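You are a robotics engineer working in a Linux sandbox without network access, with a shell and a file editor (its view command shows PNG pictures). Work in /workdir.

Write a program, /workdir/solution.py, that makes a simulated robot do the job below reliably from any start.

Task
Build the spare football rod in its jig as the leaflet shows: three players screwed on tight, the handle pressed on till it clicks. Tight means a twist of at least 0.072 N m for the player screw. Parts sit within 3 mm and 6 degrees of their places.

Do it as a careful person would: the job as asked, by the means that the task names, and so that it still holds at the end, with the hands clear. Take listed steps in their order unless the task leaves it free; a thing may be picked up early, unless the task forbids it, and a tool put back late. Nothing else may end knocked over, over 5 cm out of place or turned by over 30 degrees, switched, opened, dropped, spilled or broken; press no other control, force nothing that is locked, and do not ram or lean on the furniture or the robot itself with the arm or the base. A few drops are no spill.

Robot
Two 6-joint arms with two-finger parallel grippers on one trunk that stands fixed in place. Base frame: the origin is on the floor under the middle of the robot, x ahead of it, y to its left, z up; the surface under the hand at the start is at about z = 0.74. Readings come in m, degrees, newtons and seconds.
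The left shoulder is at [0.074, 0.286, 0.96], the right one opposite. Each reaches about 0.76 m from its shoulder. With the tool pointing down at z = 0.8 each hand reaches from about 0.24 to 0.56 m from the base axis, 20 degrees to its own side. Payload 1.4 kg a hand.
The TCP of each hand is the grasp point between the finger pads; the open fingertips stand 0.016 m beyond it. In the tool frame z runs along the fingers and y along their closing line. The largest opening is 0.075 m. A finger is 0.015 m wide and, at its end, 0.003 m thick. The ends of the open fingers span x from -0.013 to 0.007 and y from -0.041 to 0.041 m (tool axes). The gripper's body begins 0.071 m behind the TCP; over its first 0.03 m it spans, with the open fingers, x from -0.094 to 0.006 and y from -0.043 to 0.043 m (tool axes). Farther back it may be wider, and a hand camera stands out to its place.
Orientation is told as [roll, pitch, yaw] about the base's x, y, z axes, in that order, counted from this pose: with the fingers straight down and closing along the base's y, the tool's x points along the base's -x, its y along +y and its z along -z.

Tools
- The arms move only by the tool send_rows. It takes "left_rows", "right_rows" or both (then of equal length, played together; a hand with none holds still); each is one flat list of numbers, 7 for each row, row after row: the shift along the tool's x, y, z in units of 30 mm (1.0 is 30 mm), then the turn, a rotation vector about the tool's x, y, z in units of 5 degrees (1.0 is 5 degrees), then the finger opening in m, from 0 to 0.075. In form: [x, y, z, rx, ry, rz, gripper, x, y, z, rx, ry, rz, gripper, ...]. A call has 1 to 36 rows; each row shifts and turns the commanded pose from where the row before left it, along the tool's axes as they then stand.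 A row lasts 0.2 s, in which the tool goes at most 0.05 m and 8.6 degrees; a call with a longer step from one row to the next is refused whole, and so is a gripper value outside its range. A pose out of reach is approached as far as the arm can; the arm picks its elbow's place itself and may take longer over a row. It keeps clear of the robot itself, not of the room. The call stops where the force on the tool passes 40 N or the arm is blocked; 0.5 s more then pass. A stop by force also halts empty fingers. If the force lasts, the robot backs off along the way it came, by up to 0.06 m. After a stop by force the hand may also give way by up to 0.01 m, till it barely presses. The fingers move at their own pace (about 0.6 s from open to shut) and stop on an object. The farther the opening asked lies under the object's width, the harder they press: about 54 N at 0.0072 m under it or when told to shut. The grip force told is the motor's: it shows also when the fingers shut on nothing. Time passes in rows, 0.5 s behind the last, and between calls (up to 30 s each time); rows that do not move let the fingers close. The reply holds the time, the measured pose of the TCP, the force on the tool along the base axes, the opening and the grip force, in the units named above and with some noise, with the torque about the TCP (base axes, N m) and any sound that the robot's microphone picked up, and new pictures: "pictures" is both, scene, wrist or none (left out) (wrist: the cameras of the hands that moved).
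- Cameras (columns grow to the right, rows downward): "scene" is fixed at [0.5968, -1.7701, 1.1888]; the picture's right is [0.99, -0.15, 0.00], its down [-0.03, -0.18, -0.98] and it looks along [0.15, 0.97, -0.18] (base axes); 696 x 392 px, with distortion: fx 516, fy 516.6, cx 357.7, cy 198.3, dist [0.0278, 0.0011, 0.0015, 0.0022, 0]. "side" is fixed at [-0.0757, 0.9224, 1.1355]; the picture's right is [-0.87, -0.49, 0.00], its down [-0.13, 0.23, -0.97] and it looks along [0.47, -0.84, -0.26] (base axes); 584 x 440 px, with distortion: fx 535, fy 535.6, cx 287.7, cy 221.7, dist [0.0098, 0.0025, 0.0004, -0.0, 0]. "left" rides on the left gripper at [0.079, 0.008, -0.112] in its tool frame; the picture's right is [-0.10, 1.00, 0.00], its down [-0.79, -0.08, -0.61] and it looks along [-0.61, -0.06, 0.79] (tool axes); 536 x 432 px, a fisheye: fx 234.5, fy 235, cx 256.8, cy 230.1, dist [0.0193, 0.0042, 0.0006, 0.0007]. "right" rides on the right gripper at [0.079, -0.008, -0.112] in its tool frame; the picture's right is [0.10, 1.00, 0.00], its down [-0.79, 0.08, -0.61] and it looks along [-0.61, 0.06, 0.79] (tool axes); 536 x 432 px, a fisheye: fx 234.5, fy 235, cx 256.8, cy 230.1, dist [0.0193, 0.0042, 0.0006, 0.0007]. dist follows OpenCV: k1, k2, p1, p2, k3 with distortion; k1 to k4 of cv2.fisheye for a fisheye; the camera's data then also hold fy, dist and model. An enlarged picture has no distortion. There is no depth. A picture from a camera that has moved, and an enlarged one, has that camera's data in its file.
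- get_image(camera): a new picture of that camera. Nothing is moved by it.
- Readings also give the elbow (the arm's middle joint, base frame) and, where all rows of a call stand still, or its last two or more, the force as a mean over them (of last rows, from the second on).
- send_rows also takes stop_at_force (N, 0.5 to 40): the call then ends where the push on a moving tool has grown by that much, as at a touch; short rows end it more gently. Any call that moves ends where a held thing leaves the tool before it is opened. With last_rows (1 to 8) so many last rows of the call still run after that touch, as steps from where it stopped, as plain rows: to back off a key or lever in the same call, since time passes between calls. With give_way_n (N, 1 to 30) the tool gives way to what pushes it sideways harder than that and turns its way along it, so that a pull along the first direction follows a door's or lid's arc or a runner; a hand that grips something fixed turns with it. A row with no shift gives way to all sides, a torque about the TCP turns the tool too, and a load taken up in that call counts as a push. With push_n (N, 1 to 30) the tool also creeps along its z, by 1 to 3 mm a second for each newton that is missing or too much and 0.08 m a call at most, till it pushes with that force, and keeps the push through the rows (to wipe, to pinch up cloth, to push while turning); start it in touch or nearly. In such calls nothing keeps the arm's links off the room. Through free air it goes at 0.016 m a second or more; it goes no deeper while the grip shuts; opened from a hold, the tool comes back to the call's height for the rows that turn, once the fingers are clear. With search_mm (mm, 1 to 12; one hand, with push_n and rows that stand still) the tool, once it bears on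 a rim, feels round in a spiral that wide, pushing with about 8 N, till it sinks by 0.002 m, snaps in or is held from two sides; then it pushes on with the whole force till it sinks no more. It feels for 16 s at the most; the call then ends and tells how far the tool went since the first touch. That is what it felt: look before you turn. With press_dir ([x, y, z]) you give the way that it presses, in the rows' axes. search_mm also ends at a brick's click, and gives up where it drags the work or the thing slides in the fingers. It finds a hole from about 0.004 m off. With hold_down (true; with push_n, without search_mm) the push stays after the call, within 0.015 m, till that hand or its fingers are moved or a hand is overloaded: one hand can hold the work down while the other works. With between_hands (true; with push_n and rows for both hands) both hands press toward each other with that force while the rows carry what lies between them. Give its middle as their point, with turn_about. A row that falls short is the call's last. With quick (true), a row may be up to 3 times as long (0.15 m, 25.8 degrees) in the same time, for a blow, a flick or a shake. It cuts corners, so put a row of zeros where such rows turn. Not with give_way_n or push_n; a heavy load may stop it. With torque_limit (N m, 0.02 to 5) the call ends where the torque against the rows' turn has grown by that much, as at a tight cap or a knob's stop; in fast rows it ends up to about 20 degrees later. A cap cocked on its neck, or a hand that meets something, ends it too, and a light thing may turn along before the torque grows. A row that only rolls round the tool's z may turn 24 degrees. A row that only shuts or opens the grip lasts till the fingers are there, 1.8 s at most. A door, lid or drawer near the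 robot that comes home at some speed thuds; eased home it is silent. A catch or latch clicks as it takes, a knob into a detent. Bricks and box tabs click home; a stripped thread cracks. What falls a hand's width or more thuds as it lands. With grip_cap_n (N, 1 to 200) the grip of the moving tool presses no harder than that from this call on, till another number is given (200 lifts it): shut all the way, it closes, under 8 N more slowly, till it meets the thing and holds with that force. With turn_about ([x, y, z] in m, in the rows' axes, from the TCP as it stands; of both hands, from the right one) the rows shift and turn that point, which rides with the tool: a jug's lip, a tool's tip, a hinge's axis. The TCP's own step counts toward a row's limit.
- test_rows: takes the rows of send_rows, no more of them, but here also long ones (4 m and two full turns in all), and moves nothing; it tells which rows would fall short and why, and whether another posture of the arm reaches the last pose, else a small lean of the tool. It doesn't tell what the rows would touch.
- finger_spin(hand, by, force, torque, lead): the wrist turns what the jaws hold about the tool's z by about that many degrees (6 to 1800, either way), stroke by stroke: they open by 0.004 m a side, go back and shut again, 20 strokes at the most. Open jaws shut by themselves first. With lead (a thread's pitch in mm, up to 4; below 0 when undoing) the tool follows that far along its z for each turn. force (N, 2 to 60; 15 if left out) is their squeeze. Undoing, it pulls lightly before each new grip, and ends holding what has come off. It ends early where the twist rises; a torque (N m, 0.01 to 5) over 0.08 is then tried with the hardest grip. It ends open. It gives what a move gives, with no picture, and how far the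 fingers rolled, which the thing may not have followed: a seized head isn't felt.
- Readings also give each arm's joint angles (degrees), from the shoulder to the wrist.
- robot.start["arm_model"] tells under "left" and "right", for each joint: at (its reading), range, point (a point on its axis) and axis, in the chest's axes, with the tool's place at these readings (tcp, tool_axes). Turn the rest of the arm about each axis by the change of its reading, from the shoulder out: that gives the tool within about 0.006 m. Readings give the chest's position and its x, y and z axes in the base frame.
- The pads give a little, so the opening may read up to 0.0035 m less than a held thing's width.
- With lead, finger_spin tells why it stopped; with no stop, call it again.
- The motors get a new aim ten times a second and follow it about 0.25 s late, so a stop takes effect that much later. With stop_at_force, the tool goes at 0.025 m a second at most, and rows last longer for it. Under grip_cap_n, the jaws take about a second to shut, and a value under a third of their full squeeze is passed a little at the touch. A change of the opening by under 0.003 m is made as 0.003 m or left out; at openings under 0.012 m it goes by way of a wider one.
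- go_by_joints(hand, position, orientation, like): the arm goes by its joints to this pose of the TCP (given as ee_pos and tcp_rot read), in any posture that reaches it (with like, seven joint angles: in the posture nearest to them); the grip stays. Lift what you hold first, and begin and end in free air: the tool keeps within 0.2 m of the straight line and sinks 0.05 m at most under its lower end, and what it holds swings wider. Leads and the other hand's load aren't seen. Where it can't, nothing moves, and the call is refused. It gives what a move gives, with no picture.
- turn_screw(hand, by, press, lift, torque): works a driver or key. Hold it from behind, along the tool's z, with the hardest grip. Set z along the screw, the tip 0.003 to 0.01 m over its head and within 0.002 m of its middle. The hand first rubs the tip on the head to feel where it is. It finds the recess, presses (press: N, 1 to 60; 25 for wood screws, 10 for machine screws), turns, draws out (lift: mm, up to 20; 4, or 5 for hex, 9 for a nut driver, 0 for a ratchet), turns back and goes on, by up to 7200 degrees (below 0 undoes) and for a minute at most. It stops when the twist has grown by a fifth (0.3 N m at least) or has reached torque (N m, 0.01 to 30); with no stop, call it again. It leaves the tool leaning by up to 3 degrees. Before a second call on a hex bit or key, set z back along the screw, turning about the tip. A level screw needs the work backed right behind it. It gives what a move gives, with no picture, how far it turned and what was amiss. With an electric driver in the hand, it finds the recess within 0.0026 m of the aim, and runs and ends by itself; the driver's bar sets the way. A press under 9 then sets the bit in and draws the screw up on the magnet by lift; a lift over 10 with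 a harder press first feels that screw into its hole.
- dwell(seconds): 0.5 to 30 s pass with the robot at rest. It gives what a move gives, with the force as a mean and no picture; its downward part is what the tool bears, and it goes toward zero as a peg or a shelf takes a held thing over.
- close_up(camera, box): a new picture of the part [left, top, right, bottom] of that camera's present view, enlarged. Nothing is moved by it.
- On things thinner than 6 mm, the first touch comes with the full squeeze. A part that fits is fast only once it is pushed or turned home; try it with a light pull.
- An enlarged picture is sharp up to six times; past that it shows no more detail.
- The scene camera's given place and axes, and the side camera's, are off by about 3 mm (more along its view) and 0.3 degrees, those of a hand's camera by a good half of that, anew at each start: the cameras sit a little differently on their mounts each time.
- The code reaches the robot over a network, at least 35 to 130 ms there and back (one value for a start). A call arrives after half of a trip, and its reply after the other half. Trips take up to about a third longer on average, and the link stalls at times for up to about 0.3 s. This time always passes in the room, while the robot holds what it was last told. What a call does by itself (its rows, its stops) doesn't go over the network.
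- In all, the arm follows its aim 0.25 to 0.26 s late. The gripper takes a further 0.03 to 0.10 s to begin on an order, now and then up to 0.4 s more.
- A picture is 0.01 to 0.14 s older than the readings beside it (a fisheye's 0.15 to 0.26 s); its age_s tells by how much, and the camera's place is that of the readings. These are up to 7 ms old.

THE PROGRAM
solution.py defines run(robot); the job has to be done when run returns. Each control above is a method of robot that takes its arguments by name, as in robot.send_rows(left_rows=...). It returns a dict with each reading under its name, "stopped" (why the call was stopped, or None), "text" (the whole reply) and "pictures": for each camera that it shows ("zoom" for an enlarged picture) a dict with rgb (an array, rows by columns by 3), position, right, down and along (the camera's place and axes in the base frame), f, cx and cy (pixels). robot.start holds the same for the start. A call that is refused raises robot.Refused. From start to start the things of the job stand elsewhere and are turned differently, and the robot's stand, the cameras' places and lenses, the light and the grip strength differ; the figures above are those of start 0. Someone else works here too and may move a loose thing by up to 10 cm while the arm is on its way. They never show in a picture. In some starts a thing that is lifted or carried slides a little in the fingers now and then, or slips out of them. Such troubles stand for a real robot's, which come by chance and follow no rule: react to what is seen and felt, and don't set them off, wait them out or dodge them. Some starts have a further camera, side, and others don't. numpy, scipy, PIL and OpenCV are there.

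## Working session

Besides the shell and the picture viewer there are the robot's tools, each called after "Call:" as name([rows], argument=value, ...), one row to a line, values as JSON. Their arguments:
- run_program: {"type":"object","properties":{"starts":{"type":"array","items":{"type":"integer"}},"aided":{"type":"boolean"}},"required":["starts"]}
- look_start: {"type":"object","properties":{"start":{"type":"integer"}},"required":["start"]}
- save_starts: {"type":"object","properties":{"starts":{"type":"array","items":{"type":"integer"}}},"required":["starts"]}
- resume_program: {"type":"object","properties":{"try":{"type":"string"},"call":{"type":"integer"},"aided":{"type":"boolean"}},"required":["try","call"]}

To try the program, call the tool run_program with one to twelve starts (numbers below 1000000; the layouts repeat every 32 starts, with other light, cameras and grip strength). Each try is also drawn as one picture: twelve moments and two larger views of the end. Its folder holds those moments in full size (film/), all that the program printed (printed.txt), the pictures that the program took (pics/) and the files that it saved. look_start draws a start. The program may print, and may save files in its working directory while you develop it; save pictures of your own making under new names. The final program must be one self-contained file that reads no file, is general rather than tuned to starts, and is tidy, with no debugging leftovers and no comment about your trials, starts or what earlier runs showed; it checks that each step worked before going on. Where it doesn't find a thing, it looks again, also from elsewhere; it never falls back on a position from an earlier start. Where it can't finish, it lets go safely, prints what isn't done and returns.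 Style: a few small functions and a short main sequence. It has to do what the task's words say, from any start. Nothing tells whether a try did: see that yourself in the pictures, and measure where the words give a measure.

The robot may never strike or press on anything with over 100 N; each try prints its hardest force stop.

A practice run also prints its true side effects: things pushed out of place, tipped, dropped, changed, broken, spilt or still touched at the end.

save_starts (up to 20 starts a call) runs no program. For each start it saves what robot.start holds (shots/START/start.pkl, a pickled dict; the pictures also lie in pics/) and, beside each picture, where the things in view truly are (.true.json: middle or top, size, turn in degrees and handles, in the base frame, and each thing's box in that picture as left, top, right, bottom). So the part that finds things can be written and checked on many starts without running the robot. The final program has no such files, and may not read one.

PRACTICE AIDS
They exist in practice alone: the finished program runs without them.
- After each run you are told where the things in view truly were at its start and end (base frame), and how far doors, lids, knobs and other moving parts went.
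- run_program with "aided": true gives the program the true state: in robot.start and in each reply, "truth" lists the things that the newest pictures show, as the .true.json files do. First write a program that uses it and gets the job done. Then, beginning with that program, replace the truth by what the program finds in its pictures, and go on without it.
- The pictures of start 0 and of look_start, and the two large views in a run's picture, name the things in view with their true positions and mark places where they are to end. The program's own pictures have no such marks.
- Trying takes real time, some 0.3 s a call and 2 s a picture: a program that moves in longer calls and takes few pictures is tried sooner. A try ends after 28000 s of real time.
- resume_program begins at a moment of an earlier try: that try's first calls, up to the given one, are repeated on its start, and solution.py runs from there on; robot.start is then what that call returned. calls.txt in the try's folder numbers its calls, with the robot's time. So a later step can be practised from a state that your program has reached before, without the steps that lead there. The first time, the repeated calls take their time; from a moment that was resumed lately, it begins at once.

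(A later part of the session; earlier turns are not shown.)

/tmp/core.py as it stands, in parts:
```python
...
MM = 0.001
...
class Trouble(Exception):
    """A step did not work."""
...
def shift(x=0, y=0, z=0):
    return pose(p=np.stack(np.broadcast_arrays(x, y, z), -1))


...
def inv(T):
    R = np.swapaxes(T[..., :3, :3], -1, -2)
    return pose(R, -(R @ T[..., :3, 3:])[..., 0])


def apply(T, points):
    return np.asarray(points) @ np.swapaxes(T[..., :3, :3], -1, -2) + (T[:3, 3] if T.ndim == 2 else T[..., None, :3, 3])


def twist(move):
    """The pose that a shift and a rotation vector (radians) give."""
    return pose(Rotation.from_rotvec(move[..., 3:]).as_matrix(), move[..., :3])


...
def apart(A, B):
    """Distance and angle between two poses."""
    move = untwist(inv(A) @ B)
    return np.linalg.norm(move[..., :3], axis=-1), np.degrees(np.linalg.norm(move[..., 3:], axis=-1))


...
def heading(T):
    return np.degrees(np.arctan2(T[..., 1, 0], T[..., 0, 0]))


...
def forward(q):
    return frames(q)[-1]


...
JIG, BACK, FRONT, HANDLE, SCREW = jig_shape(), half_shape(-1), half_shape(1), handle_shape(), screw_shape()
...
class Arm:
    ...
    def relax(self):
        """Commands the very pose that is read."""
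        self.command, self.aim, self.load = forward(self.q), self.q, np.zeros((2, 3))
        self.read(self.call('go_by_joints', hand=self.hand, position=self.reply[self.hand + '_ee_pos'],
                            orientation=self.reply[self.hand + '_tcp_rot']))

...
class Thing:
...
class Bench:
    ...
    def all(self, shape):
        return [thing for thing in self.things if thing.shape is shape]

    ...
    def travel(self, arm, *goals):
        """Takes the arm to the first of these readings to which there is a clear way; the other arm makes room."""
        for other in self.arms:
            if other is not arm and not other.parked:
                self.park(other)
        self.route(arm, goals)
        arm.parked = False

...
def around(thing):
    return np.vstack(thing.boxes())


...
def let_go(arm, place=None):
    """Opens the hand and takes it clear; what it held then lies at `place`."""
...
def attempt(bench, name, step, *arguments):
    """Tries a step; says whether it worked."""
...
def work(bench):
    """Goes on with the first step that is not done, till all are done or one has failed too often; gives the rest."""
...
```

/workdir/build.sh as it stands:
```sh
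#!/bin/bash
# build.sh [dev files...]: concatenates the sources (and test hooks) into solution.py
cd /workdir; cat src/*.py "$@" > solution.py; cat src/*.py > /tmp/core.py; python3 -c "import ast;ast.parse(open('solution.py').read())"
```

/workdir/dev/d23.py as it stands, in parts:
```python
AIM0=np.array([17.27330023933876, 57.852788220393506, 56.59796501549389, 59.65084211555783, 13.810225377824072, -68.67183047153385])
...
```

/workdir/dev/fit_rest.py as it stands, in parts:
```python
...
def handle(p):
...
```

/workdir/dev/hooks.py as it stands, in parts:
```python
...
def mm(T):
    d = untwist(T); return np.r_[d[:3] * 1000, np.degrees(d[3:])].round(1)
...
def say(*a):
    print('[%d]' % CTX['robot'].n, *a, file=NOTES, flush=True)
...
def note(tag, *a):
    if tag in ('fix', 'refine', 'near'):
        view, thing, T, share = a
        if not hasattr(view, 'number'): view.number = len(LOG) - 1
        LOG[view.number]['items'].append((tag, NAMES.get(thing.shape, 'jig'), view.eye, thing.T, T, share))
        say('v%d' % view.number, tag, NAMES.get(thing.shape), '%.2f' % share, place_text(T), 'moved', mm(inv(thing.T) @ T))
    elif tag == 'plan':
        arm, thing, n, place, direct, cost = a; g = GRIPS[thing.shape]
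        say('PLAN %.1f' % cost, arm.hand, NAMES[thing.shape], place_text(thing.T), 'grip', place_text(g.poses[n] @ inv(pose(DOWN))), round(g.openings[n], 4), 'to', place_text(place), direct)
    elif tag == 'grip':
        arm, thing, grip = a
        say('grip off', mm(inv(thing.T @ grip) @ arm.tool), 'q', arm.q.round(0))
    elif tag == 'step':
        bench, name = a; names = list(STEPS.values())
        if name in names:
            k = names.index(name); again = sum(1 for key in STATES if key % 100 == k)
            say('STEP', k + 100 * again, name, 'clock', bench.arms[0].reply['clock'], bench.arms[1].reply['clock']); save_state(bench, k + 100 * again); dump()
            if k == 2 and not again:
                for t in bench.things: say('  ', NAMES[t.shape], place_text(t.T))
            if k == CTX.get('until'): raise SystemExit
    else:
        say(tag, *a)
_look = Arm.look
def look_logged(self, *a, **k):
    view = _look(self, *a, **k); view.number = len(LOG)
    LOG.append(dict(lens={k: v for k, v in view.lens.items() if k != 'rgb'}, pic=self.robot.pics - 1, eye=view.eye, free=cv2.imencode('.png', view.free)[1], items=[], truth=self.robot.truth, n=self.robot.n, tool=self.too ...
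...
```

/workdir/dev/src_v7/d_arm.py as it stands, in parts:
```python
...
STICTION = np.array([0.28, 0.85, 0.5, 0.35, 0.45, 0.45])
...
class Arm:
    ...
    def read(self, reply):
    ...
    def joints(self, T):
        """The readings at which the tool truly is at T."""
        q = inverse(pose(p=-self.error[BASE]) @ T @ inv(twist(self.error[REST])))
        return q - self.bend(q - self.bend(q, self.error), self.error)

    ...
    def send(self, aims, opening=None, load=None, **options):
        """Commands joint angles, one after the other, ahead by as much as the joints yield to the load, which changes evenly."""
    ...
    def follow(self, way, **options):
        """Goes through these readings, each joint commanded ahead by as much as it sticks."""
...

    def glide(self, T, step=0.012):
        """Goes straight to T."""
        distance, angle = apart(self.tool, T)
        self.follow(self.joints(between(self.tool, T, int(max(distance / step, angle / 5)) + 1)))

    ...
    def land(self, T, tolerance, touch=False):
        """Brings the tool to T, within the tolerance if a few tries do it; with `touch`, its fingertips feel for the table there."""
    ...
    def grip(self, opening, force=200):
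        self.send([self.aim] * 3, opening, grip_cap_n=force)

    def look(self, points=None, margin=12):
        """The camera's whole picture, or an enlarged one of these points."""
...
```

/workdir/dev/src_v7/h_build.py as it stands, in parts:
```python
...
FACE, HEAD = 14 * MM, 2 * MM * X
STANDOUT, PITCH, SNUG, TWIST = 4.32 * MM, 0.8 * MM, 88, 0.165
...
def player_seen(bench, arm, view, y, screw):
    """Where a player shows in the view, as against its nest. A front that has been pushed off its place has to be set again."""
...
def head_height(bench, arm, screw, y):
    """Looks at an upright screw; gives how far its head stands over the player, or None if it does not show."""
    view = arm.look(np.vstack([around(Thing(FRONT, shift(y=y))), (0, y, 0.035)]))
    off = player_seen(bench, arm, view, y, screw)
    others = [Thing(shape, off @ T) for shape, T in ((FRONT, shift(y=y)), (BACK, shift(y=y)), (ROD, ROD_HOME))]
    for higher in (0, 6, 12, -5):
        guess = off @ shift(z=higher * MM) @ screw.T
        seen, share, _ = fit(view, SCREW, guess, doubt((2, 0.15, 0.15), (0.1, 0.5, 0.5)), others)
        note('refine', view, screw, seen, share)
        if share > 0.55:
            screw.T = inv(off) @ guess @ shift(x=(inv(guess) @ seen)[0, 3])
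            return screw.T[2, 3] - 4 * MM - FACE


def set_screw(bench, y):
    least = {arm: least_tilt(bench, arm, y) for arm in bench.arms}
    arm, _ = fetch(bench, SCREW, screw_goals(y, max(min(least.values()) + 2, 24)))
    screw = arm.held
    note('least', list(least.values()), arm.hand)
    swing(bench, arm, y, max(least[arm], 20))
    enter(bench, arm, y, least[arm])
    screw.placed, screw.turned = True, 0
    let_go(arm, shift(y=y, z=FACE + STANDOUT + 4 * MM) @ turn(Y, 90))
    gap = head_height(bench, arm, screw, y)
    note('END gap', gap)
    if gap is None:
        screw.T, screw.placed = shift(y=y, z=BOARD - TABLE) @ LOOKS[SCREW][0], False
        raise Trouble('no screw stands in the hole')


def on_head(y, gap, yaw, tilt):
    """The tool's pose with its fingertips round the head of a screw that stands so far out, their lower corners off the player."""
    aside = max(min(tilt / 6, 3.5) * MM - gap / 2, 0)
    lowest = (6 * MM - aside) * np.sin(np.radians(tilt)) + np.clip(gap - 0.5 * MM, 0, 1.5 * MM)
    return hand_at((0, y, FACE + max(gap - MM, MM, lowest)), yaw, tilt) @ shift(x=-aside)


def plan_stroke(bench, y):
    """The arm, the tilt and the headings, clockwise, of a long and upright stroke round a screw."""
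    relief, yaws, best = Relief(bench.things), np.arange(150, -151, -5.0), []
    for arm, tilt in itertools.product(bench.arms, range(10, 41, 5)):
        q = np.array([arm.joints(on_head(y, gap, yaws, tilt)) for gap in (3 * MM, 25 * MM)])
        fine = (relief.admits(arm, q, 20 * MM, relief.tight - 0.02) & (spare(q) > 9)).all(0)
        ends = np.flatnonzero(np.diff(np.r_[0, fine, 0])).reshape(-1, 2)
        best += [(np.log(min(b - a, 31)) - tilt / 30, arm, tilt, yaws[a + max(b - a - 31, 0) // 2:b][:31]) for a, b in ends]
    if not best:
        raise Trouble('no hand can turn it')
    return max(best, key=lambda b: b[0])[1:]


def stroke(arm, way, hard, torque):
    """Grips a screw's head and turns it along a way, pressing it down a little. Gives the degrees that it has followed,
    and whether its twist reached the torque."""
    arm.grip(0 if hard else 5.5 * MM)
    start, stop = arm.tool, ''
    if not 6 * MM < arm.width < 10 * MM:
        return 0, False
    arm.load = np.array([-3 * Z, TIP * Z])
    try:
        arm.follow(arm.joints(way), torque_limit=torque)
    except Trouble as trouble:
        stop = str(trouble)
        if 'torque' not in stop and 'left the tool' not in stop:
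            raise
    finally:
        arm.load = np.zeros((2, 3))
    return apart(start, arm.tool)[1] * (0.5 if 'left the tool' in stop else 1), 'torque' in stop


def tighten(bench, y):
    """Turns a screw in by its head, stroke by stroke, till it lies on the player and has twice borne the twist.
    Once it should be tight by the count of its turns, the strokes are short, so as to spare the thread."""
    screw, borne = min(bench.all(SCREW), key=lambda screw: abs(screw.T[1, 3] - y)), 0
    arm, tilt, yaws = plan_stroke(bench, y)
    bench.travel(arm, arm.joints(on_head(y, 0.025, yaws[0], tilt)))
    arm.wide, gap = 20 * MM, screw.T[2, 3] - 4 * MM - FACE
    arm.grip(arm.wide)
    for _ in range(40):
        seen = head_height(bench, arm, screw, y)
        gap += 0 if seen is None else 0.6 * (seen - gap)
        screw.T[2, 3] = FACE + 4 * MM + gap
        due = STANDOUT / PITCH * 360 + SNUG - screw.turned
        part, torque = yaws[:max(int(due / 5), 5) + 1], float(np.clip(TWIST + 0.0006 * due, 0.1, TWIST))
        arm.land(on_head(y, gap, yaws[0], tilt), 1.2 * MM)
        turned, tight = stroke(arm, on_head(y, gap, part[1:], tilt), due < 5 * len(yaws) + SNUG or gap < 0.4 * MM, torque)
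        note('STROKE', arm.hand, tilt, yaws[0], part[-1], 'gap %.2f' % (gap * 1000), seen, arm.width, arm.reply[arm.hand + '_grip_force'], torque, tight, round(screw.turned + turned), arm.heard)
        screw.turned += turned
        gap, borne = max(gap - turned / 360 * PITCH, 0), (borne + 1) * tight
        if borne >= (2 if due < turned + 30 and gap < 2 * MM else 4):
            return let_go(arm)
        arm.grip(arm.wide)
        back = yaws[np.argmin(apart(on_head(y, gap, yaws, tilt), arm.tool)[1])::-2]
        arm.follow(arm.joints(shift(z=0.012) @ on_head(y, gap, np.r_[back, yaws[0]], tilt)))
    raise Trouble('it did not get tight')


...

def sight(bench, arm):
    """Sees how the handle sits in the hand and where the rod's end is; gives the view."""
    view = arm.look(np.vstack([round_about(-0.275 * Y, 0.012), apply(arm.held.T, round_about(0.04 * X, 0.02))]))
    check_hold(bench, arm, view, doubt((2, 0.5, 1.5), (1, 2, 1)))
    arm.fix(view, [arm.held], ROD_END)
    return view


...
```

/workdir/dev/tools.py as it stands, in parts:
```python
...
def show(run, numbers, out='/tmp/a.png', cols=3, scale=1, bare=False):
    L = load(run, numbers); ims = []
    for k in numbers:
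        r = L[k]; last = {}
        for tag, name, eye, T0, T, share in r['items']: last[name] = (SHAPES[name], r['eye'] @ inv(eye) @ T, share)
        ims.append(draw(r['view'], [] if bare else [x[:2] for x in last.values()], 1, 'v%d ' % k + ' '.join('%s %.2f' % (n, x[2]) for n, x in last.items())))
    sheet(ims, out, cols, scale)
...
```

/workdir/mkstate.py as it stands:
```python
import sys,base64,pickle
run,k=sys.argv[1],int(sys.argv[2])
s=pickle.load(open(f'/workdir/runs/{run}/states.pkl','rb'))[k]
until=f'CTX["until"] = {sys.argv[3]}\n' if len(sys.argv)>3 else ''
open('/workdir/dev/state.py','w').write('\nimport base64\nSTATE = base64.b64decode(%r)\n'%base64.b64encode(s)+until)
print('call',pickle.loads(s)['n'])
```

```bash
cd /workdir; cat src/b_vision.py; sed -n 1,20p src/c_shapes.py; sed -n 35,110p src/c_shapes.py; sed -n 123,145p src/c_shapes.py
```

```text
# ---------------------------------------------------------------- outlines and how they are fitted

ANY, DARK, LIGHT = (0, 0, 0), (-.58, -.58, -.58), (.58, .58, .58)
BLUE, WARM, RED, STEEL = (-.9, -.2, .5), (.7, 0, -.7), (.5, -.9, -.4), (.9, .1, -.45)


class Shape:
    """A thing's edges and solid boxes. An edge point holds its place, its tangent, the normals of the two
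    faces that meet there, the radius of their fillet and how the thing's colour differs from what lies behind."""

    def __init__(self, step=2.0):
        self.step, self.rows, self.solids, self.dark = step, np.zeros((0, 16)), [], []

    def add(self, points, tangent, n1, n2, radius, tone):
        columns = [points * MM, tangent, n1, n2, [radius * MM], tone]
        self.rows = np.vstack([self.rows, np.hstack([np.broadcast_to(c, (len(points), np.shape(c)[-1])) for c in columns])])

    def edge(self, a, b, n1, n2, radius=0, tone=ANY, step=None):
        a, b = np.array(a, float), np.array(b, float)
        n = max(1, int(np.linalg.norm(b - a) / (step or self.step) + 0.37))
        self.add(a + np.outer((np.arange(n) + 0.5) / n, b - a), unit(b - a), unit(n1), unit(n2), radius, tone)

    def solid(self, a, b, inset=0):
        self.solids.append(np.array([np.minimum(a, b) + inset, np.maximum(a, b) - inset]) * MM)

    def box(self, a, b, radius=0, tone=ANY, step=None):
        self.solid(a, b, 0.35 * radius)
        if tone == DARK:
            self.dark.append(self.solids[-1])
        corner = np.array([np.minimum(a, b) + radius, np.maximum(a, b) - radius], float)
        for (j, k), sj, sk in itertools.product(((1, 2), (2, 0), (0, 1)), (0, 1), (0, 1)):
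            ends = corner.copy()
            ends[:, j], ends[:, k] = corner[sj, j], corner[sk, k]
            self.edge(*ends, np.eye(3)[j] * (2 * sj - 1), np.eye(3)[k] * (2 * sk - 1), radius, tone, step)

    def ring(self, centre, radius, normal=Z, tone=ANY, n=16, hole=False):
        """The rim of a round face, or of a hole in a face."""
        u = unit(np.cross(normal, (0.3, 0.5, 0.7)))
        angle = np.arange(n)[:, None] * 2 * np.pi / n
        out = np.cos(angle) * u + np.sin(angle) * np.cross(normal, u)
        self.add(centre + radius * out, np.cross(normal, out), normal, unit(normal + 0.01 * out) if hole else out, 0, tone)

    def tube(self, a, b, radius, tone=ANY, step=None):
        u = unit(np.cross(np.subtract(b, a), (0.3, 0.5, 0.7)))
        v = np.cross(unit(np.subtract(b, a)), u)
        for n1, n2 in ((u, v), (v, -u), (-u, -v), (-v, u)):
            self.edge(a, b, n1, n2, radius, tone, step)


def project(lens, points):
    """The pixels of points that are told in the camera's own axes."""
    off = np.maximum(np.linalg.norm(points[..., :2], axis=-1, keepdims=True), 1e-9)
    if lens.get('model') == 'fisheye':
        angle = np.arctan2(off, points[..., 2:])
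        out = angle * np.polyval(np.r_[lens['dist'][::-1], 1], angle ** 2)
    else:
        out = off / np.maximum(points[..., 2:], MM)
    return points[..., :2] / off * out * (lens['f'], lens.get('fy', lens['f'])) + (lens['cx'], lens['cy'])


def sample(image, pixels):
    return cv2.remap(image, pixels.astype(np.float32), None, cv2.INTER_LINEAR, borderMode=cv2.BORDER_REPLICATE)


class View:
    """A picture, the pose `eye` of its camera, and the pixels that the hand leaves `free`."""

    def __init__(self, picture, eye):
        self.lens, self.eye, self.marks = picture, eye, None
        self.rgb = picture['rgb'].astype(np.float32)
        self.free = np.zeros(self.rgb.shape[:2], np.uint8)
        self.free[3:-3, 3:-3] = 1

    def project(self, points):
        return project(self.lens, (points - self.eye[:3, 3]) @ self.eye[:3, :3])

    def sees(self, pixels):
        rows, columns = self.free.shape
        return self.free[np.clip(pixels[..., 1], 0, rows - 1).astype(int), np.clip(pixels[..., 0], 0, columns - 1).astype(int)] > 0

    def cover(self, points, margin):
        """Leaves out what the hull of these points hides."""
        hull = cv2.convexHull(np.clip(self.project(points), -3000, 3000).astype(np.int32))
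        cv2.fillConvexPoly(self.free, hull, 0)
        cv2.polylines(self.free, [hull], True, 0, 2 * margin)

    def without(self, things, floor=TABLE):
        """A copy that also leaves out what these things cover; what makes up the floor itself covers nothing."""
        view = copy.copy(self)
        view.free = self.free.copy()
        for T, (low, high) in ((T, solid) for shape, T in things for solid in shape.solids):
            points = apply(T, grid(low - 3 * MM, high + 3 * MM, 0.05))
            ahead = apply(inv(self.eye), points)[:, 2] > 0.03
            if ahead.any() and points[:, 2].max() > floor + 4 * MM:
                view.cover(points[ahead], 1)
        return view

    def plan(self, low, high, z, step):
        """The level plane at z as seen from above: its points, their colours and which of them are in view."""
        x, y = np.meshgrid(np.arange(low[0], high[0], step), np.arange(low[1], high[1], step), indexing='ij')
        points = np.stack([x, y, np.full(x.shape, z)], -1)
        pixels = self.project(points)
        return points, sample(self.rgb, pixels), self.sees(pixels)


def behind(points, eye, solids, inset):
    """Which of the points one of the boxes hides from the eye."""
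    if not len(solids):
        return np.zeros(len(points), bool)
    t = (np.array(solids) + [[inset], [-inset]] - points[:, None, None]) / ((eye - points)[:, None, None] + 1e-12)
    near, far = t.min(2).max(2), t.max(2).min(2)
    return ((near < far) & (far > 0) & (near < 1)).any(1)


def outline(view, shape, T, others=()):
    """The edge points that show when the shape lies at T: place on the shape, pixel, outward normal, tone."""
    eye = apply(inv(T), view.eye[:3, 3])
    rows = shape.rows[view.sees(view.project(apply(T, shape.rows[:, :3])))]
    points, tangent, n1, n2, radius, tone = np.split(rows, [3, 6, 9, 12, 13], 1)
    ray = unit(eye - points)
    f1, f2 = (n1 * ray).sum(1), (n2 * ray).sum(1)
    rim, hole = f1 * f2 < 0, ((n1 * n2).sum(1) > 0.99) & (f1 > 0.15)
    crease = (np.minimum(f1, f2) > 0.12) & (radius[:, 0] == 0)
    out = unit(np.cross(tangent, ray))
    out *= np.sign((out * np.where(hole[:, None], n2 - n1, n1 + n2)).sum(1, keepdims=True) + 1e-15)
    points = points + radius * out
    pixels = view.project(apply(T, points))
    normal = unit(view.project(apply(T, points + 0.1 * MM * tangent)) - pixels)[:, ::-1] * (1, -1)
    normal *= np.sign((normal * (view.project(apply(T, points + 0.1 * MM * out)) - pixels)).sum(1, keepdims=True))
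    keep = (rim | hole | crease) & view.sees(pixels) & (np.abs((ray * tangent).sum(1)) < 0.96)
    keep[keep] = ~behind(points[keep], eye, shape.solids, 0.25 * MM)
    black = keep & (tone == DARK).all(1) & ~hole
    keep[black] = ~behind((points + 0.6 * MM * out)[black], (points - 0.03 * ray)[black], shape.dark, 0)
    for other, place in others:
        keep[keep] = ~behind(apply(inv(place) @ T, points[keep]), apply(inv(place), view.eye[:3, 3]), other.solids, -0.5 * MM)
    return points[keep], pixels[keep], normal[keep], (tone * (rim | hole)[:, None])[keep]


def motion(view, T, points, pixels):
    """How the points' pixels follow each of the six small moves of the shape."""
    return np.moveaxis(view.project(apply(T @ twist(np.eye(6) * 1e-5), points)) - pixels, 0, -1) / 1e-5


def contrast(step, tone):
    """How much a colour step, inside less outside, looks like the edge that is expected."""
    return np.where(tone.any(-1), np.maximum((step * tone).sum(-1), 0), 0.7 * np.linalg.norm(step, axis=-1))


def search(view, shape, T, unsure, others=(), tries=1500):
    """Places a shape roughly: ever narrower random tries, scored on ever sharper copies of the picture."""
    rng = np.random.default_rng(0)
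    seen = outline(view, shape, T, others)
    if len(seen[0]) < 10:
        return T
    pick = rng.permutation(len(seen[0]))[:160]
    points, pixels, normal, tone = (part[pick] for part in seen)
    spread = np.linalg.cholesky(unsure)
    follow = motion(view, T, points, pixels) @ spread
    width = np.sqrt((follow ** 2).sum((1, 2)).mean() / 2)
    moves = np.vstack([np.zeros(6), rng.normal(size=(tries, 6))])
    for shrink in (0.4, 0.2, 0.1, 0.05):
        blur = float(np.clip(width * shrink * 0.5, 1.2, 7))
        image = cv2.GaussianBlur(view.rgb, (0, 0), blur * 0.7)
        at = pixels + np.einsum('nij,mj->mni', follow, moves)
        strength = contrast(sample(image, at - blur * normal) - sample(image, at + blur * normal), tone)
        best = moves[np.argsort(0.003 * (moves ** 2).sum(1) - (strength / (strength + 40)).mean(1))[:15]]
        moves = np.vstack([best, best[rng.integers(15, size=tries // 2)] + rng.normal(size=(tries // 2, 6)) * shrink])
    return T @ twist(spread @ best[0])


def peaks(view, pixels, normal, tone, reach):
    """The edges of the picture that lie across each outline point: their offsets and strengths (0 to 1)."""
    k = np.arange(-reach - 2, reach + 3)
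    line = pixels[:, None] + k[:, None] * normal[:, None]
    colour = sum(sample(view.rgb, line + side * normal[:, None, ::-1] * (1, -1)) for side in (-1.5, 0, 1.5)) / 3
    step = contrast(colour[:, :-2] - colour[:, 2:], tone[:, None])
    before, here, after = step[:, :-2], step[:, 1:-1], step[:, 2:]
    top = (here >= before) & (here > after) & (here > 4)
    offset = k[2:-2] + 0.5 * (after - before) / np.maximum(2 * here - before - after, 1e-6)
    return top * offset, top * here / (here + 15) * np.sqrt(here / (here.max(1, keepdims=True) + 1e-6))


def fit(view, shape, T, unsure, others=(), rough=True):
    """Places a shape on the picture's edges. Gives its pose, the share of its outline that was found,
    and the information that the picture holds about the pose."""
    start, prior = T, np.linalg.inv(unsure)
    if rough:
        T = search(view, shape, T, unsure, others)
    for reach in (8, 5, 3):
        points, pixels, normal, tone = outline(view, shape, T, others)
        if len(points) < 10:
            return start, 0.0, np.zeros((6, 6))
        follow = np.einsum('ni,nij->nj', normal, motion(view, T, points, pixels))
        offset, strength = peaks(view, pixels, normal, tone, reach)
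        gone, move = untwist(inv(start) @ T), np.zeros(6)
        for width in np.geomspace(reach * 0.6, max(0.6, reach * 0.2), 6):
            weight = strength * np.exp(-0.5 * ((offset - (follow @ move)[:, None]) / width) ** 2)
            weight /= (weight.sum(1, keepdims=True) + 0.15) * max(1.0, width) ** 2
            information = follow.T * weight.sum(1) @ follow
            move = np.linalg.solve(information + prior, follow.T @ (weight * offset).sum(1) - prior @ gone)
        T = T @ twist(move)
    found = ((np.abs(offset - (follow @ move)[:, None]) < 1.3) & (strength > 0.25)).any(1)
    return T, found.mean(), information


# ---------------------------------------------------------------- the things' shapes

def jig_shape():
    shape = Shape(3)
    for y in np.array(NESTS) / MM:
        for side in (1, -1):
            shape.box((-21.9, y + side * 15.5, -14), (22.45, y + side * 20.4, -8.75), 0.9, DARK)
            shape.box((17.55, y + side * 11.4, -14), (22.45, y + side * 15.5, -8.75), 0.9, DARK)
            shape.box((-76.55, y + side * 11.5, -14), (-62.15, y + side * 15.95, -2.75), 0.9, DARK)
        shape.box((-81.45, y - 15.95, -14), (-76.55, y + 15.95, -2.75), 0.9, DARK)
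        shape.box((-76.55, y - 11, -14), (-58, y + 11, -8), 0.7, DARK)
    for y in (-222, 246):
        shape.solid((-93, y, -44), (50, y + 32, -32))
    shape.box((-92, -234.9, -32), (50, 289.9, -14), 1.6, ANY, 6)
    shape.box((-19.8, 270.8, -14), (20, 287.9, 13.8), 1.5, WARM)
    return shape


        for side in (1, -1):
            shape.edge((x, side * 15, 0), (x, side * 15, top), out, side * Y, 0, BLUE)
            shape.edge((x, side * 15, 0), (groove, side * 15, 0), -up * Z, side * Y, 0, BLUE)
    for side in (1, -1):
        shape.edge((-22.2, side * 15, top), (17, side * 15, top), up * Z, side * Y, 0, BLUE)
    if up > 0:
        shape.ring((0, 0, 14), 2.7, Z, DARK, 16, hole=True)
        for x, out in ((-18.7, -X), (-13.4, X)):
            shape.edge((x, -14, 14), (x, 14, 14), Z, Z + 0.01 * out, 0, LIGHT, 1.5)
    else:
        shape.ring((0, 0, -7.7), 3.8, Z, WARM, 16, hole=True)
        shape.ring((26.1, 0, 0), 9.85, Z, ANY, 24)
    return shape


def handle_shape():
    """The handle, from its middle, with the bore to x."""
    shape = Shape(3)
    sides = turn(X, np.arange(-1, 8) * 45.0)[:, :3, 1]
    corners = turn(X, np.arange(9) * 45.0 - 22.5)[:, :3, 1] / np.cos(np.pi / 8)
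    for before, side, a, b in zip(sides, sides[1:], corners, corners[1:]):
        shape.edge(15.6 * a - 45.9 * X, 15.6 * a + 48.1 * X, before, side, 0, WARM, 5)
        for out, length, radius in ((X, 48.1, 14.2), (-X, 45.9, 12)):
            shape.edge(15.6 * a + length * out, 15.6 * b + length * out, side, side + out, 0, WARM)
            shape.edge(radius * a + 50 * out, radius * b + 50 * out, out, side + out, 0, WARM)
    shape.solid((-47, -15, -6.4), (47, 15, 6.4))
    shape.solid((-47, -10.9, -10.9), (47, 10.9, 10.9))
    shape.solid((-47, -6.4, -15), (47, 6.4, 15))
    return shape


def rod_shape():
    """The rod, from its middle hole, with the plain end to x. It mirrors the room: only its holes and its ring show well."""
    shape = Shape(1.5)
    shape.solid((-330, -7.4, -3), (270, 7.4, 3))
    shape.solid((-330, -5.6, -5.6), (270, 5.6, 5.6))
    shape.solid((-330, -3, -7.4), (270, 3, 7.4))
    shape.tube((-284.6, 0, 0), (-274.7, 0, 0), 8, RED)
    out = turn(X, np.arange(0, 360, 12.0))[:, :3, 1]
    for x, away in ((-284.6, -X), (-274.7, X)):
        shape.add(x * X + 8 * out, np.cross(X, out), out, unit(out + 0.01 * away), 0, RED)
    away = turn(Z, np.arange(0, 360, 15.0))[:, :3, 0]
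    out = away * Y * 3 / 8 + np.sqrt(1 - (away[:, 1:2] * 3 / 8) ** 2) * Z
    for x in np.array(NESTS) / MM:
        shape.add(8 * out + (x + 3 * away) * X, unit(np.cross(out, away)), out, unit(out + 0.01 * away), 0, ANY)
    return shape


def tube_shape(shape):
    """Adds the whole length of the rod's outline to a shape."""
    shape.tube((-328, 0, 0), (268, 0, 0), 8, ANY, 4)
    for x, away in ((-330, -X), (270, X)):
        shape.ring((x, 0, 0), 6.8, away)
    return shape


def end_shape():
    """The end of the rod that stands out of the jig, in the jig's frame."""
    shape = Shape(2)
    shape.tube((0, -328.5, 0), (0, -240, 0), 8)
    shape.tube((0, -284.6, 0), (0, -274.7, 0), 8, RED, 0.7)
    shape.ring((0, -330, 0), 6.8, -Y, ANY, 48)
    out = turn(Y, np.arange(0, 360, 8.0))[:, :3, 0]
    for y, away in ((-284.6, -Y), (-274.7, Y)):
        shape.add(y * Y + 8 * out, np.cross(Y, out), out, unit(out + 0.01 * away), 0, RED)
    return shape


def rest_shape(shape):
    """Adds the rod's rest to a shape, in the frame of the rod that lies in it."""
    shape.box((-230, -16, -22), (170, 16, -18), 1.5, WARM, 4)
    for x, side in itertools.product((-230, 150), (1, -1)):
        shape.box((x, side * 8, -18), (x + 20, side * 16, 0.9), 0.5, WARM)
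    return shape


def block_shape(*boxes, tone=WARM):
    shape = Shape(4)
    for low, high in boxes:
        shape.box(low, high, 0, tone)
    return shape


def tips_shape(opening):
    """The fingertips as the hand's own camera sees them."""
    shape = Shape(1)
    for side in (1, -1):
        y = side * opening / MM / 2
        shape.edge((6, y + side * 3, 14), (6, y + side * 6.5, -10), X, side * Y, 0, DARK)
        shape.edge((6, y + side * 0.5, 16), (6, y + side * 2.5, 16), X, Z, 0, DARK, 0.25)
        shape.edge((-8, y, 13), (-30, y, -9), -side * Y, Z - X, 0, DARK)
    return shape


JIG, BACK, FRONT, HANDLE, SCREW = jig_shape(), half_shape(-1), half_shape(1), handle_shape(), screw_shape()
ROD_HOME = turn(Z, 90)
ROD, ROD_END, ROD_REST = rod_shape(), end_shape(), rest_shape(Shape())
RESTING_ROD, LOOSE_ROD = rest_shape(rod_shape()), tube_shape(rod_shape())
SCREW_BLOCK = block_shape(((-20, -50, -20), (20, 50, 0)))
```

```bash
cd /workdir; cat dev/ed.py; cat > /tmp/e.py <<'E'
exec(open('/workdir/dev/ed.py').read())
import re
def edit(f, a, b):
    p = '/workdir/src/' + f; s = open(p).read(); assert s.count(a) == 1, (f, a, s.count(a)); open(p, 'w').write(s.replace(a, b))
edit('d_arm.py', '''    def glide(self, T, step=0.012):''', '''    def sweep(self, way, **options):
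        """Goes on from the first of these readings without a jerk: a joint's lead fades as the joint slows down to turn back."""
        self.send(way[1:] + STICTION * np.clip(2 * np.diff(way, axis=0), -0.9, 0.9), **options)

    def glide(self, T, step=0.012):''')
edit('h_build.py', '''    """Looks at an upright screw; gives how far its head stands over the player, or None if it does not show."""
    view = arm.look(np.vstack([around(Thing(FRONT, shift(y=y))), (0, y, 0.035)]))
    off = player_seen(bench, arm, view, y, screw)
''', '''    """Looks at an upright screw. Gives how far its head stands over the player, or None if it does not show,
    and whether the player lies flat in its nest."""
    view = arm.look(np.vstack([around(Thing(FRONT, shift(y=y))), (0, y, 0.035)]))
    off = player_seen(bench, arm, view, y, screw)
    flat = np.abs(apply(off, [(-0.06, y, 0), (0, y, 0)])[:, 2]).max() < 2 * MM
''')
edit('h_build.py', '''            return screw.T[2, 3] - 4 * MM - FACE
''', '''            return screw.T[2, 3] - 4 * MM - FACE, flat
    return None, flat
''')
edit('h_build.py', '''    gap = head_height(bench, arm, screw, y)
    note('END gap', gap)
''', '''    gap, _ = head_height(bench, arm, screw, y)
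    note('END gap', gap)
''')
edit('h_build.py', '''        best += [(np.log(min(b - a, 31)) - tilt / 30, arm, tilt, yaws[a + max(b - a - 31, 0) // 2:b][:31]) for a, b in ends]
''', '''        spans = [yaws[a + max(b - a - 31, 0) // 2:b][:31] for a, b in ends if b - a > 5]
        best += [(np.log(len(span)) - tilt / 30, arm, tilt, span) for span in spans]
''')
edit('h_build.py', '''    arm.grip(0 if hard else 5.5 * MM)
    start, stop = arm.tool, \'\'
''', '''    arm.grip(0, force=22)
    if hard:
        arm.grip(0)
    start, stop = arm.tool, \'\'
''')
edit('h_build.py', '''        arm.follow(arm.joints(way), torque_limit=torque)''', '''        arm.sweep(arm.joints(way), torque_limit=torque)''')
s = open('/workdir/src/h_build.py').read()
a = s.index('def tighten'); b = s.index("    raise Trouble('it did not get tight')")
s = s[:a] + '''def hover_back(arm, y, gap, yaws, tilt):
    """Lets go of a screw's head and turns back over it to the first heading."""
    arm.grip(arm.wide)
    back = yaws[np.argmin(apart(on_head(y, gap, yaws, tilt), arm.tool)[1])::-2]
    arm.follow(arm.joints(shift(z=0.012) @ on_head(y, gap, np.r_[back, yaws[0]], tilt)))


def tighten(bench, y):
    """Turns a screw in by its head, stroke by stroke, till it lies on the player and has twice borne the twist.
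    Once it should be tight by the count of its turns, the strokes are short, so as to spare the thread."""
    screw, borne = min(bench.all(SCREW), key=lambda screw: abs(screw.T[1, 3] - y)), 0
    arm, tilt, yaws = plan_stroke(bench, y)
    bench.travel(arm, arm.joints(on_head(y, 0.025, yaws[0], tilt)))
    arm.wide, gap = 20 * MM, screw.T[2, 3] - 4 * MM - FACE
    arm.grip(arm.wide)
    for _ in range(40):
        seen, flat = head_height(bench, arm, screw, y)
        gap += 0 if seen is None else 0.6 * (seen - gap)
        screw.T[2, 3] = FACE + 4 * MM + gap
        due = STANDOUT / PITCH * 360 + SNUG - screw.turned
        if borne >= (2 if flat and due < 30 and gap < 2 * MM else 4):
            note('TIGHT', seen, flat, due)
            return let_go(arm)
        part, torque = yaws[:max(int(due / 5), 5) + 1], float(np.clip(TWIST + 0.0006 * due, 0.1, TWIST))
        arm.land(on_head(y, gap, yaws[0], tilt), 1.2 * MM)
        turned, tight = stroke(arm, on_head(y, gap, part, tilt), due < 5 * len(yaws) + SNUG or gap < 0.4 * MM, torque)
        note('STROKE', arm.hand, tilt, yaws[0], part[-1], 'gap %.2f' % (gap * 1000), seen, arm.width, arm.reply[arm.hand + '_grip_force'], torque, tight, round(screw.turned + turned), arm.heard)
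        screw.turned += turned
        gap, borne = max(gap - turned / 360 * PITCH, 0), (borne + 1) * tight
        hover_back(arm, y, gap, yaws, tilt)
''' + s[b:]
open('/workdir/src/h_build.py', 'w').write(s)
edit('h_build.py', '''            sight(bench, arm)
            note('END', mm(inv(home) @ handle.T))
''', '')
edit('i_main.py', '''    except Trouble as trouble:
        print('%s: %s' % (name, trouble))''', '''    except (Trouble, ValueError, cv2.error) as trouble:
        print('%s: %s' % (name, trouble))''')
E
python3 /tmp/e.py
python3 - <<'E'
p='/workdir/dev/hooks.py'; s=open(p).read()
s=s.replace("""    else:
        say(tag, *a)
""","""    else:
        say(tag, *a)
        if tag == 'TROUBLE' and not isinstance(a[1], Trouble): say('BUG', traceback.format_exc())
""")
open(p,'w').write(s)
E
python3 mkstate.py 047_start26 14 16; ./build.sh dev/hooks.py dev/state.py; grep -n "def stroke" -A24 src/h_build.py
```

```text
def sub(path, old, new):
    s=open(path).read(); assert s.count(old)==1,(path,old,s.count(old)); open(path,'w').write(s.replace(old,new))
def between_(path, a, b, new):
    s=open(path).read(); i=s.index(a); j=s.index(b,i); open(path,'w').write(s[:i]+new+s[j:])
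call 751
337:def stroke(arm, way, hard, torque):
338-    """Grips a screw's head and turns it along a way, pressing it down a little. Gives the degrees that it has followed,
339-    and whether its twist reached the torque."""
340-    arm.grip(0, force=22)
341-    if hard:
342-        arm.grip(0)
343-    start, stop = arm.tool, ''
344-    if not 6 * MM < arm.width < 10 * MM:
345-        return 0, False
346-    arm.load = np.array([-3 * Z, TIP * Z])
347-    try:
348-        arm.sweep(arm.joints(way), torque_limit=torque)
349-    except Trouble as trouble:
350-        stop = str(trouble)
351-        if 'torque' not in stop and 'left the tool' not in stop:
352-            raise
353-    finally:
354-        arm.load = np.zeros((2, 3))
355-    return apart(start, arm.tool)[1] * (0.5 if 'left the tool' in stop else 1), 'torque' in stop
356-
357-
358-def hover_back(arm, y, gap, yaws, tilt):
359-    """Lets go of a screw's head and turns back over it to the first heading."""
360-    arm.grip(arm.wide)
361-    back = yaws[np.argmin(apart(on_head(y, gap, yaws, tilt), arm.tool)[1])::-2]
```

```bash
cd /workdir; cat > dev/e26.py <<'E'

def experiment(bench):
    arm = bench.arms[1]
    arm.read(arm.robot.start); arm.command = forward(AIM0); arm.aim = AIM0; arm.opening = 5.5 * MM; arm.wide = 20 * MM
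    bench.arms[0].parked, arm.parked = False, False
    left = bench.arms[0]; left.read(arm.robot.start); left.relax()
    let_go(arm)
    print(work(bench))
    attempt(bench, 'taking the hands clear', withdraw)
E
python3 mkstate.py 047_start26 14; ./build.sh dev/hooks.py dev/state.py dev/d23.py dev/e26.py
```

```text
call 751
```

Call:
resume_program(try="047_start26", call=763, aided=true)

```text
start 26: the program ran to its end; ended at 2530 s after 653 calls; force stops 1, the hardest at 46 N; side effects: none; picture: runs/051_start26/film.png
truly, at the start (base frame, m): drilled steel rod middle [0.698, 0.098, 0.762], turned 90.0 degrees; player back half middle [0.376, 0.277, 0.749], turned -11.0 degrees; player front half middle [0.412, -0.048, 0.747], turned -41.0 degrees; player back half middle [0.397, 0.13, 0.749], turned -82.0 degrees; player front half middle [0.379, -0.203, 0.747], turned -105.0 degrees; player back half middle [0.395, 0.062, 0.749], turned 97.0 degrees; player front half middle [0.416, -0.388, 0.747], turned -75.0 degrees; player screw middle [0.721, -0.234, 0.743], turned -33.0 degrees; player screw middle [0.378, -0.334, 0.743], turned -47.0 degrees; player screw middle [0.433, -0.156, 0.743], turned -147.0 degrees; rod handle middle [0.617, -0.319, 0.756], turned -91.0 degrees; screw block middle [0.485, -0.29, 0.75], turned -90.0 degrees; cross screwdriver middle [0.542, 0.417, 0.755], turned 25.0 degrees; electric cross screwdriver middle [0.6, -0.441, 0.899], turned 0.0 degrees; way bar (green end pushed in: it drives in; red: o middle [0.6, -0.446, 0.848], slid to 0.005 (shut -0.005, open 0.005); electric cross screwdriver shaft middle [0.6, -0.44, 0.795], turned to -0.0 degrees (shut 0.0, open 360.0)
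truly, at the end (base frame, m): drilled steel rod middle [0.545, 0.01, 0.784], turned 8.0 degrees; player back half middle [0.525, 0.04, 0.779], turned -90.0 degrees; player front half middle [0.525, 0.23, 0.791], turned -90.0 degrees; player back half middle [0.525, 0.23, 0.779], turned -90.0 degrees; player front half middle [0.526, -0.149, 0.791], turned -90.0 degrees; player back half middle [0.525, -0.15, 0.779], turned -90.0 degrees; player front half middle [0.525, 0.04, 0.791], turned -89.0 degrees; player screw middle [0.545, 0.23, 0.786], turned -55.0 degrees; player screw middle [0.545, -0.15, 0.786], turned 23.0 degrees; rod handle middle [0.546, -0.295, 0.784], turned 0.0 degrees; screw block middle [0.485, -0.29, 0.75], turned -90.0 degrees; electric cross screwdriver middle [0.6, -0.441, 0.899], turned 0.0 degrees; cross screwdriver middle [0.542, 0.417, 0.755], turned 25.0 degrees; way bar (green end pushed in: it drives in; red: o middle [0.6, -0.446, 0.848], slid to 0.005 (shut -0.005, open 0.005); electric cross screwdriver shaft middle [0.6, -0.44, 0.795], turned to -0.0 degrees (shut 0.0, open 360.0)
truly, parts that move: way bar (green end pushed in: it drives in; red: o slides from -5 (shut) to 5 (open) mm: 5 at the start, 5 to 5 on the way, 5 at the end; electric cross screwdriver shaft turns from 0 (shut) to 360 (open) degrees: -0 at the start, -0 to -0 on the way, -0 at the end
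tightening the middle screw: the arm was stopped: stopped in row 7 (left hand): the force on the tool passed its limit at 46 N (the readings are from after the stop); the commanded pose is now the measured one
[]
```

```bash
cd /workdir; R=$(ls runs | tail -1); echo $R; grep -E "TROUBLE|HEARD|STOPPED|STROKE|TIGHT|BUG|STEP" runs/$R/notes.txt | cut -c1-150; cat dev/t_turn.py
```

```text
051_start26
[755] STEP 14 tightening the right screw clock 1309.9 1313.5
[765] STROKE right 15 90.0 -60.0 gap 3.82 0.0036854203465523424 0.0079 23.3 0.165 False 150 
[777] STROKE right 15 90.0 -60.0 gap 3.33 0.003226825373553696 0.0079 22.4 0.165 False 300 
[787] STROKE right 15 90.0 -60.0 gap 2.79 0.002652083670906283 0.0079 30.2 0.165 False 449 
[797] STROKE right 15 90.0 -60.0 gap 2.24 0.0020878990047445267 0.0079 34.0 0.165 False 599 
[807] STROKE right 15 90.0 -60.0 gap 1.91 0.001911054993721217 0.0079 32.8 0.165 False 749 
[817] STROKE right 15 90.0 -60.0 gap 1.51 0.0014586972307617189 0.0079 33.3 0.165 False 899 
[829] STROKE right 15 90.0 -60.0 gap 1.39 0.0015425305021271856 0.0079 33.4 0.165 False 1048 
[837] STROKE right 15 90.0 -60.0 gap 1.24 0.0013584970898152093 0.0079 33.4 0.165 False 1198 
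[847] STROKE right 15 90.0 -60.0 gap 0.76 0.0006601960406241118 0.0079 26.9 0.165 False 1348 
[855] STROKE right 15 90.0 -60.0 gap 0.53 0.0006006829277021789 0.0079 33.9 0.165 False 1498 
[862] STROKE right 15 90.0 -60.0 gap 0.30 0.00036916713281666923 0.0079 34.7 0.165 False 1648 
[871] STROKE right 15 90.0 -60.0 gap -0.08 -0.00012545715928589767 0.0079 25.1 0.165 False 1797 
[884] STROKE right 15 90.0 -60.0 gap -0.19 -0.00031007977423563003 0.0079 25.9 0.165 False 1947 
[895] STROKE right 15 90.0 10.0 gap -0.25 -0.0004187959844109256 0.0076 31.6 0.165 False 2026 
[912] STROKE right 15 90.0 65.0 gap -0.25 -0.00041908307925374137 0.0079 28.0 0.165 False 2050 
[921] STROKE right 15 90.0 65.0 gap -0.21 -0.0003580560375839332 0.0076 31.4 0.15400146389854885 False 2075 
[930] STROKE right 15 90.0 65.0 gap -0.22 -0.0003651268876837966 0.0079 26.9 0.13931476514169505 False 2099 
[941] STROKE right 15 90.0 65.0 gap -0.21 -0.000349364326923755 0.0076 32.1 0.12484652408116151 False 2123 
[954] STROKE right 15 90.0 65.0 gap -0.29 -0.0004872352278743764 0.0079 34.8 0.11024466821853271 False 2147 
[966] STROKE right 15 90.0 65.0 gap -0.37 -0.0006108187716111681 0.0076 33.7 0.1 True 2156 
[978] STROKE right 15 90.0 65.0 gap -0.36 -0.0005954732228537745 0.0076 35.8 0.1 True 2163 
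[981] TIGHT -0.00045218001821118424 True -131.2967555621069
[982] STEP 15 tightening the middle screw clock 1314.6 1786.7
[993] STROKE left 30 25.0 -80.0 gap 4.43 0.004432207577956841 0.0079 32.0 0.165 False 105 
[999] STROKE left 30 25.0 -80.0 gap 4.16 0.004143896850617777 0.0079 32.7 0.165 False 210 
[1005] STROKE left 30 25.0 -80.0 gap 3.94 0.00394579840309549 0.0079 33.7 0.165 False 315 
[1011] STROKE left 30 25.0 -80.0 gap 3.72 0.0037339174675796883 0.0079 32.3 0.165 False 420 
[1017] STROKE left 30 25.0 -80.0 gap 3.37 0.0032978171512876384 0.0079 23.8 0.165 False 524 
[1023] STROKE left 30 25.0 -80.0 gap 3.33 0.0034618122383079843 0.0079 32.9 0.165 False 629 
[1029] STROKE left 30 25.0 -80.0 gap 3.05 0.003019089146548441 0.0079 32.8 0.165 False 734 
[1035] STROKE left 30 25.0 -80.0 gap 2.82 0.002818425668870238 0.0079 33.8 0.165 False 839 
[1041] STOPPED stopped in row 7 (left hand): the force on the tool passed its limit at 46 N (the readings are from after the stop); the commanded pose
[1042] TROUBLE tightening the middle screw the arm was stopped: stopped in row 7 (left hand): the force on the tool passed its limit at 46 N (the read
[1045] STEP 115 tightening the middle screw clock 1945.2 1792.8
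[1056] STROKE left 30 25.0 -80.0 gap 2.46 0.002334218940403905 0.0079 34.0 0.165 False 944 
[1064] STROKE left 30 25.0 -80.0 gap 2.16 0.002112408285872844 0.0079 26.0 0.165 False 1049 
[1070] STROKE left 30 25.0 -80.0 gap 1.93 None 0.0079 25.4 0.165 False 1154 
[1078] STROKE left 30 25.0 -80.0 gap 1.71 0.0017282665087169167 0.0076 32.8 0.165 False 1258 
[1092] STROKE left 30 25.0 -80.0 gap 1.71 0.0018706064204701538 0.0079 32.4 0.165 False 1363 
[1098] STROKE left 30 25.0 -80.0 gap 1.30 0.001172854174020804 0.0076 33.8 0.165 False 1468 
[1114] STROKE left 30 25.0 -80.0 gap 1.05 0.001043491489770466 0.0076 34.1 0.165 False 1573 
[1126] STROKE left 30 25.0 -80.0 gap 0.96 0.0010509561770289059 0.0079 33.7 0.165 False 1678 
[1134] STROKE left 30 25.0 -80.0 gap 0.83 0.0008935757160066383 0.0079 32.7 0.165 False 1783 
[1146] STROKE left 30 25.0 -80.0 gap 0.59 None 0.0079 33.1 0.165 False 1888 
[1155] STROKE left 30 25.0 -80.0 gap 0.47 0.0005428625590221618 0.0076 31.8 0.165 False 1992 
[1170] STROKE left 30 25.0 -10.0 gap 0.33 0.00039581752722125767 0.0076 33.0 0.165 False 2027 
[1187] STROKE left 30 25.0 0.0 gap 0.33 0.00038603577662821124 0.0076 26.9 0.165 False 2052 
[1204] STROKE left 30 25.0 0.0 gap 0.31 0.0003347806795027924 0.0076 34.6 0.15327212266188905 False 2076 
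[1217] STROKE left 30 25.0 0.0 gap 0.27 0.0002748853113611737 0.0079 32.9 0.1386178147490707 False 2101 
[1232] STROKE left 30 25.0 0.0 gap 0.32 0.0003850153663019582 0.0079 33.7 0.12379125376076687 False 2125 
[1247] STROKE left 30 25.0 0.0 gap 0.31 0.0003384976694523218 0.0079 33.3 0.10890329807187933 False 2150 
[1264] STROKE left 30 25.0 0.0 gap 0.30 0.00033595454706326043 0.0076 36.0 0.1 False 2174 
[1281] STROKE left 30 25.0 0.0 gap 0.28 0.00029609246135970345 0.0076 28.8 0.1 False 2199 
[1299] STROKE left 30 25.0 0.0 gap 0.27 0.0003046626135576828 0.0076 31.7 0.1 True 2217 
[1309] STROKE left 30 25.0 0.0 gap 0.27 0.0002873170443421901 0.0076 32.9 0.1 True 2234 
[1312] TIGHT 0.00029702108053884617 True -202.36453018056113
[1315] STEP 16 the handle clock 2401.8 1792.8
[1393] HEARD snap
import pickle, sys, re, numpy as np
for run in sys.argv[1:]:
    L = pickle.load(open(f'/workdir/runs/{run}/log.pkl','rb'))
    sb = [t for r in L for t in r['truth'] or [] if t['name']=='screw block']
    hist = {}
    for r in L:
        for t in r['truth'] or []:
            if t['name']=='player screw' and 0.783 < t['centre'][2] < 0.7925:
                h = hist.setdefault(round(t['centre'][1],2), [])
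                if not h or abs((h[-1]-t['yaw']+180)%360-180) > 1: h.append(t['yaw'])
    for y,h in hist.items():
        d = (-np.diff(h)+60)%360-60
        print(run, y, 'total', d.sum(), d.astype(int).tolist())
```

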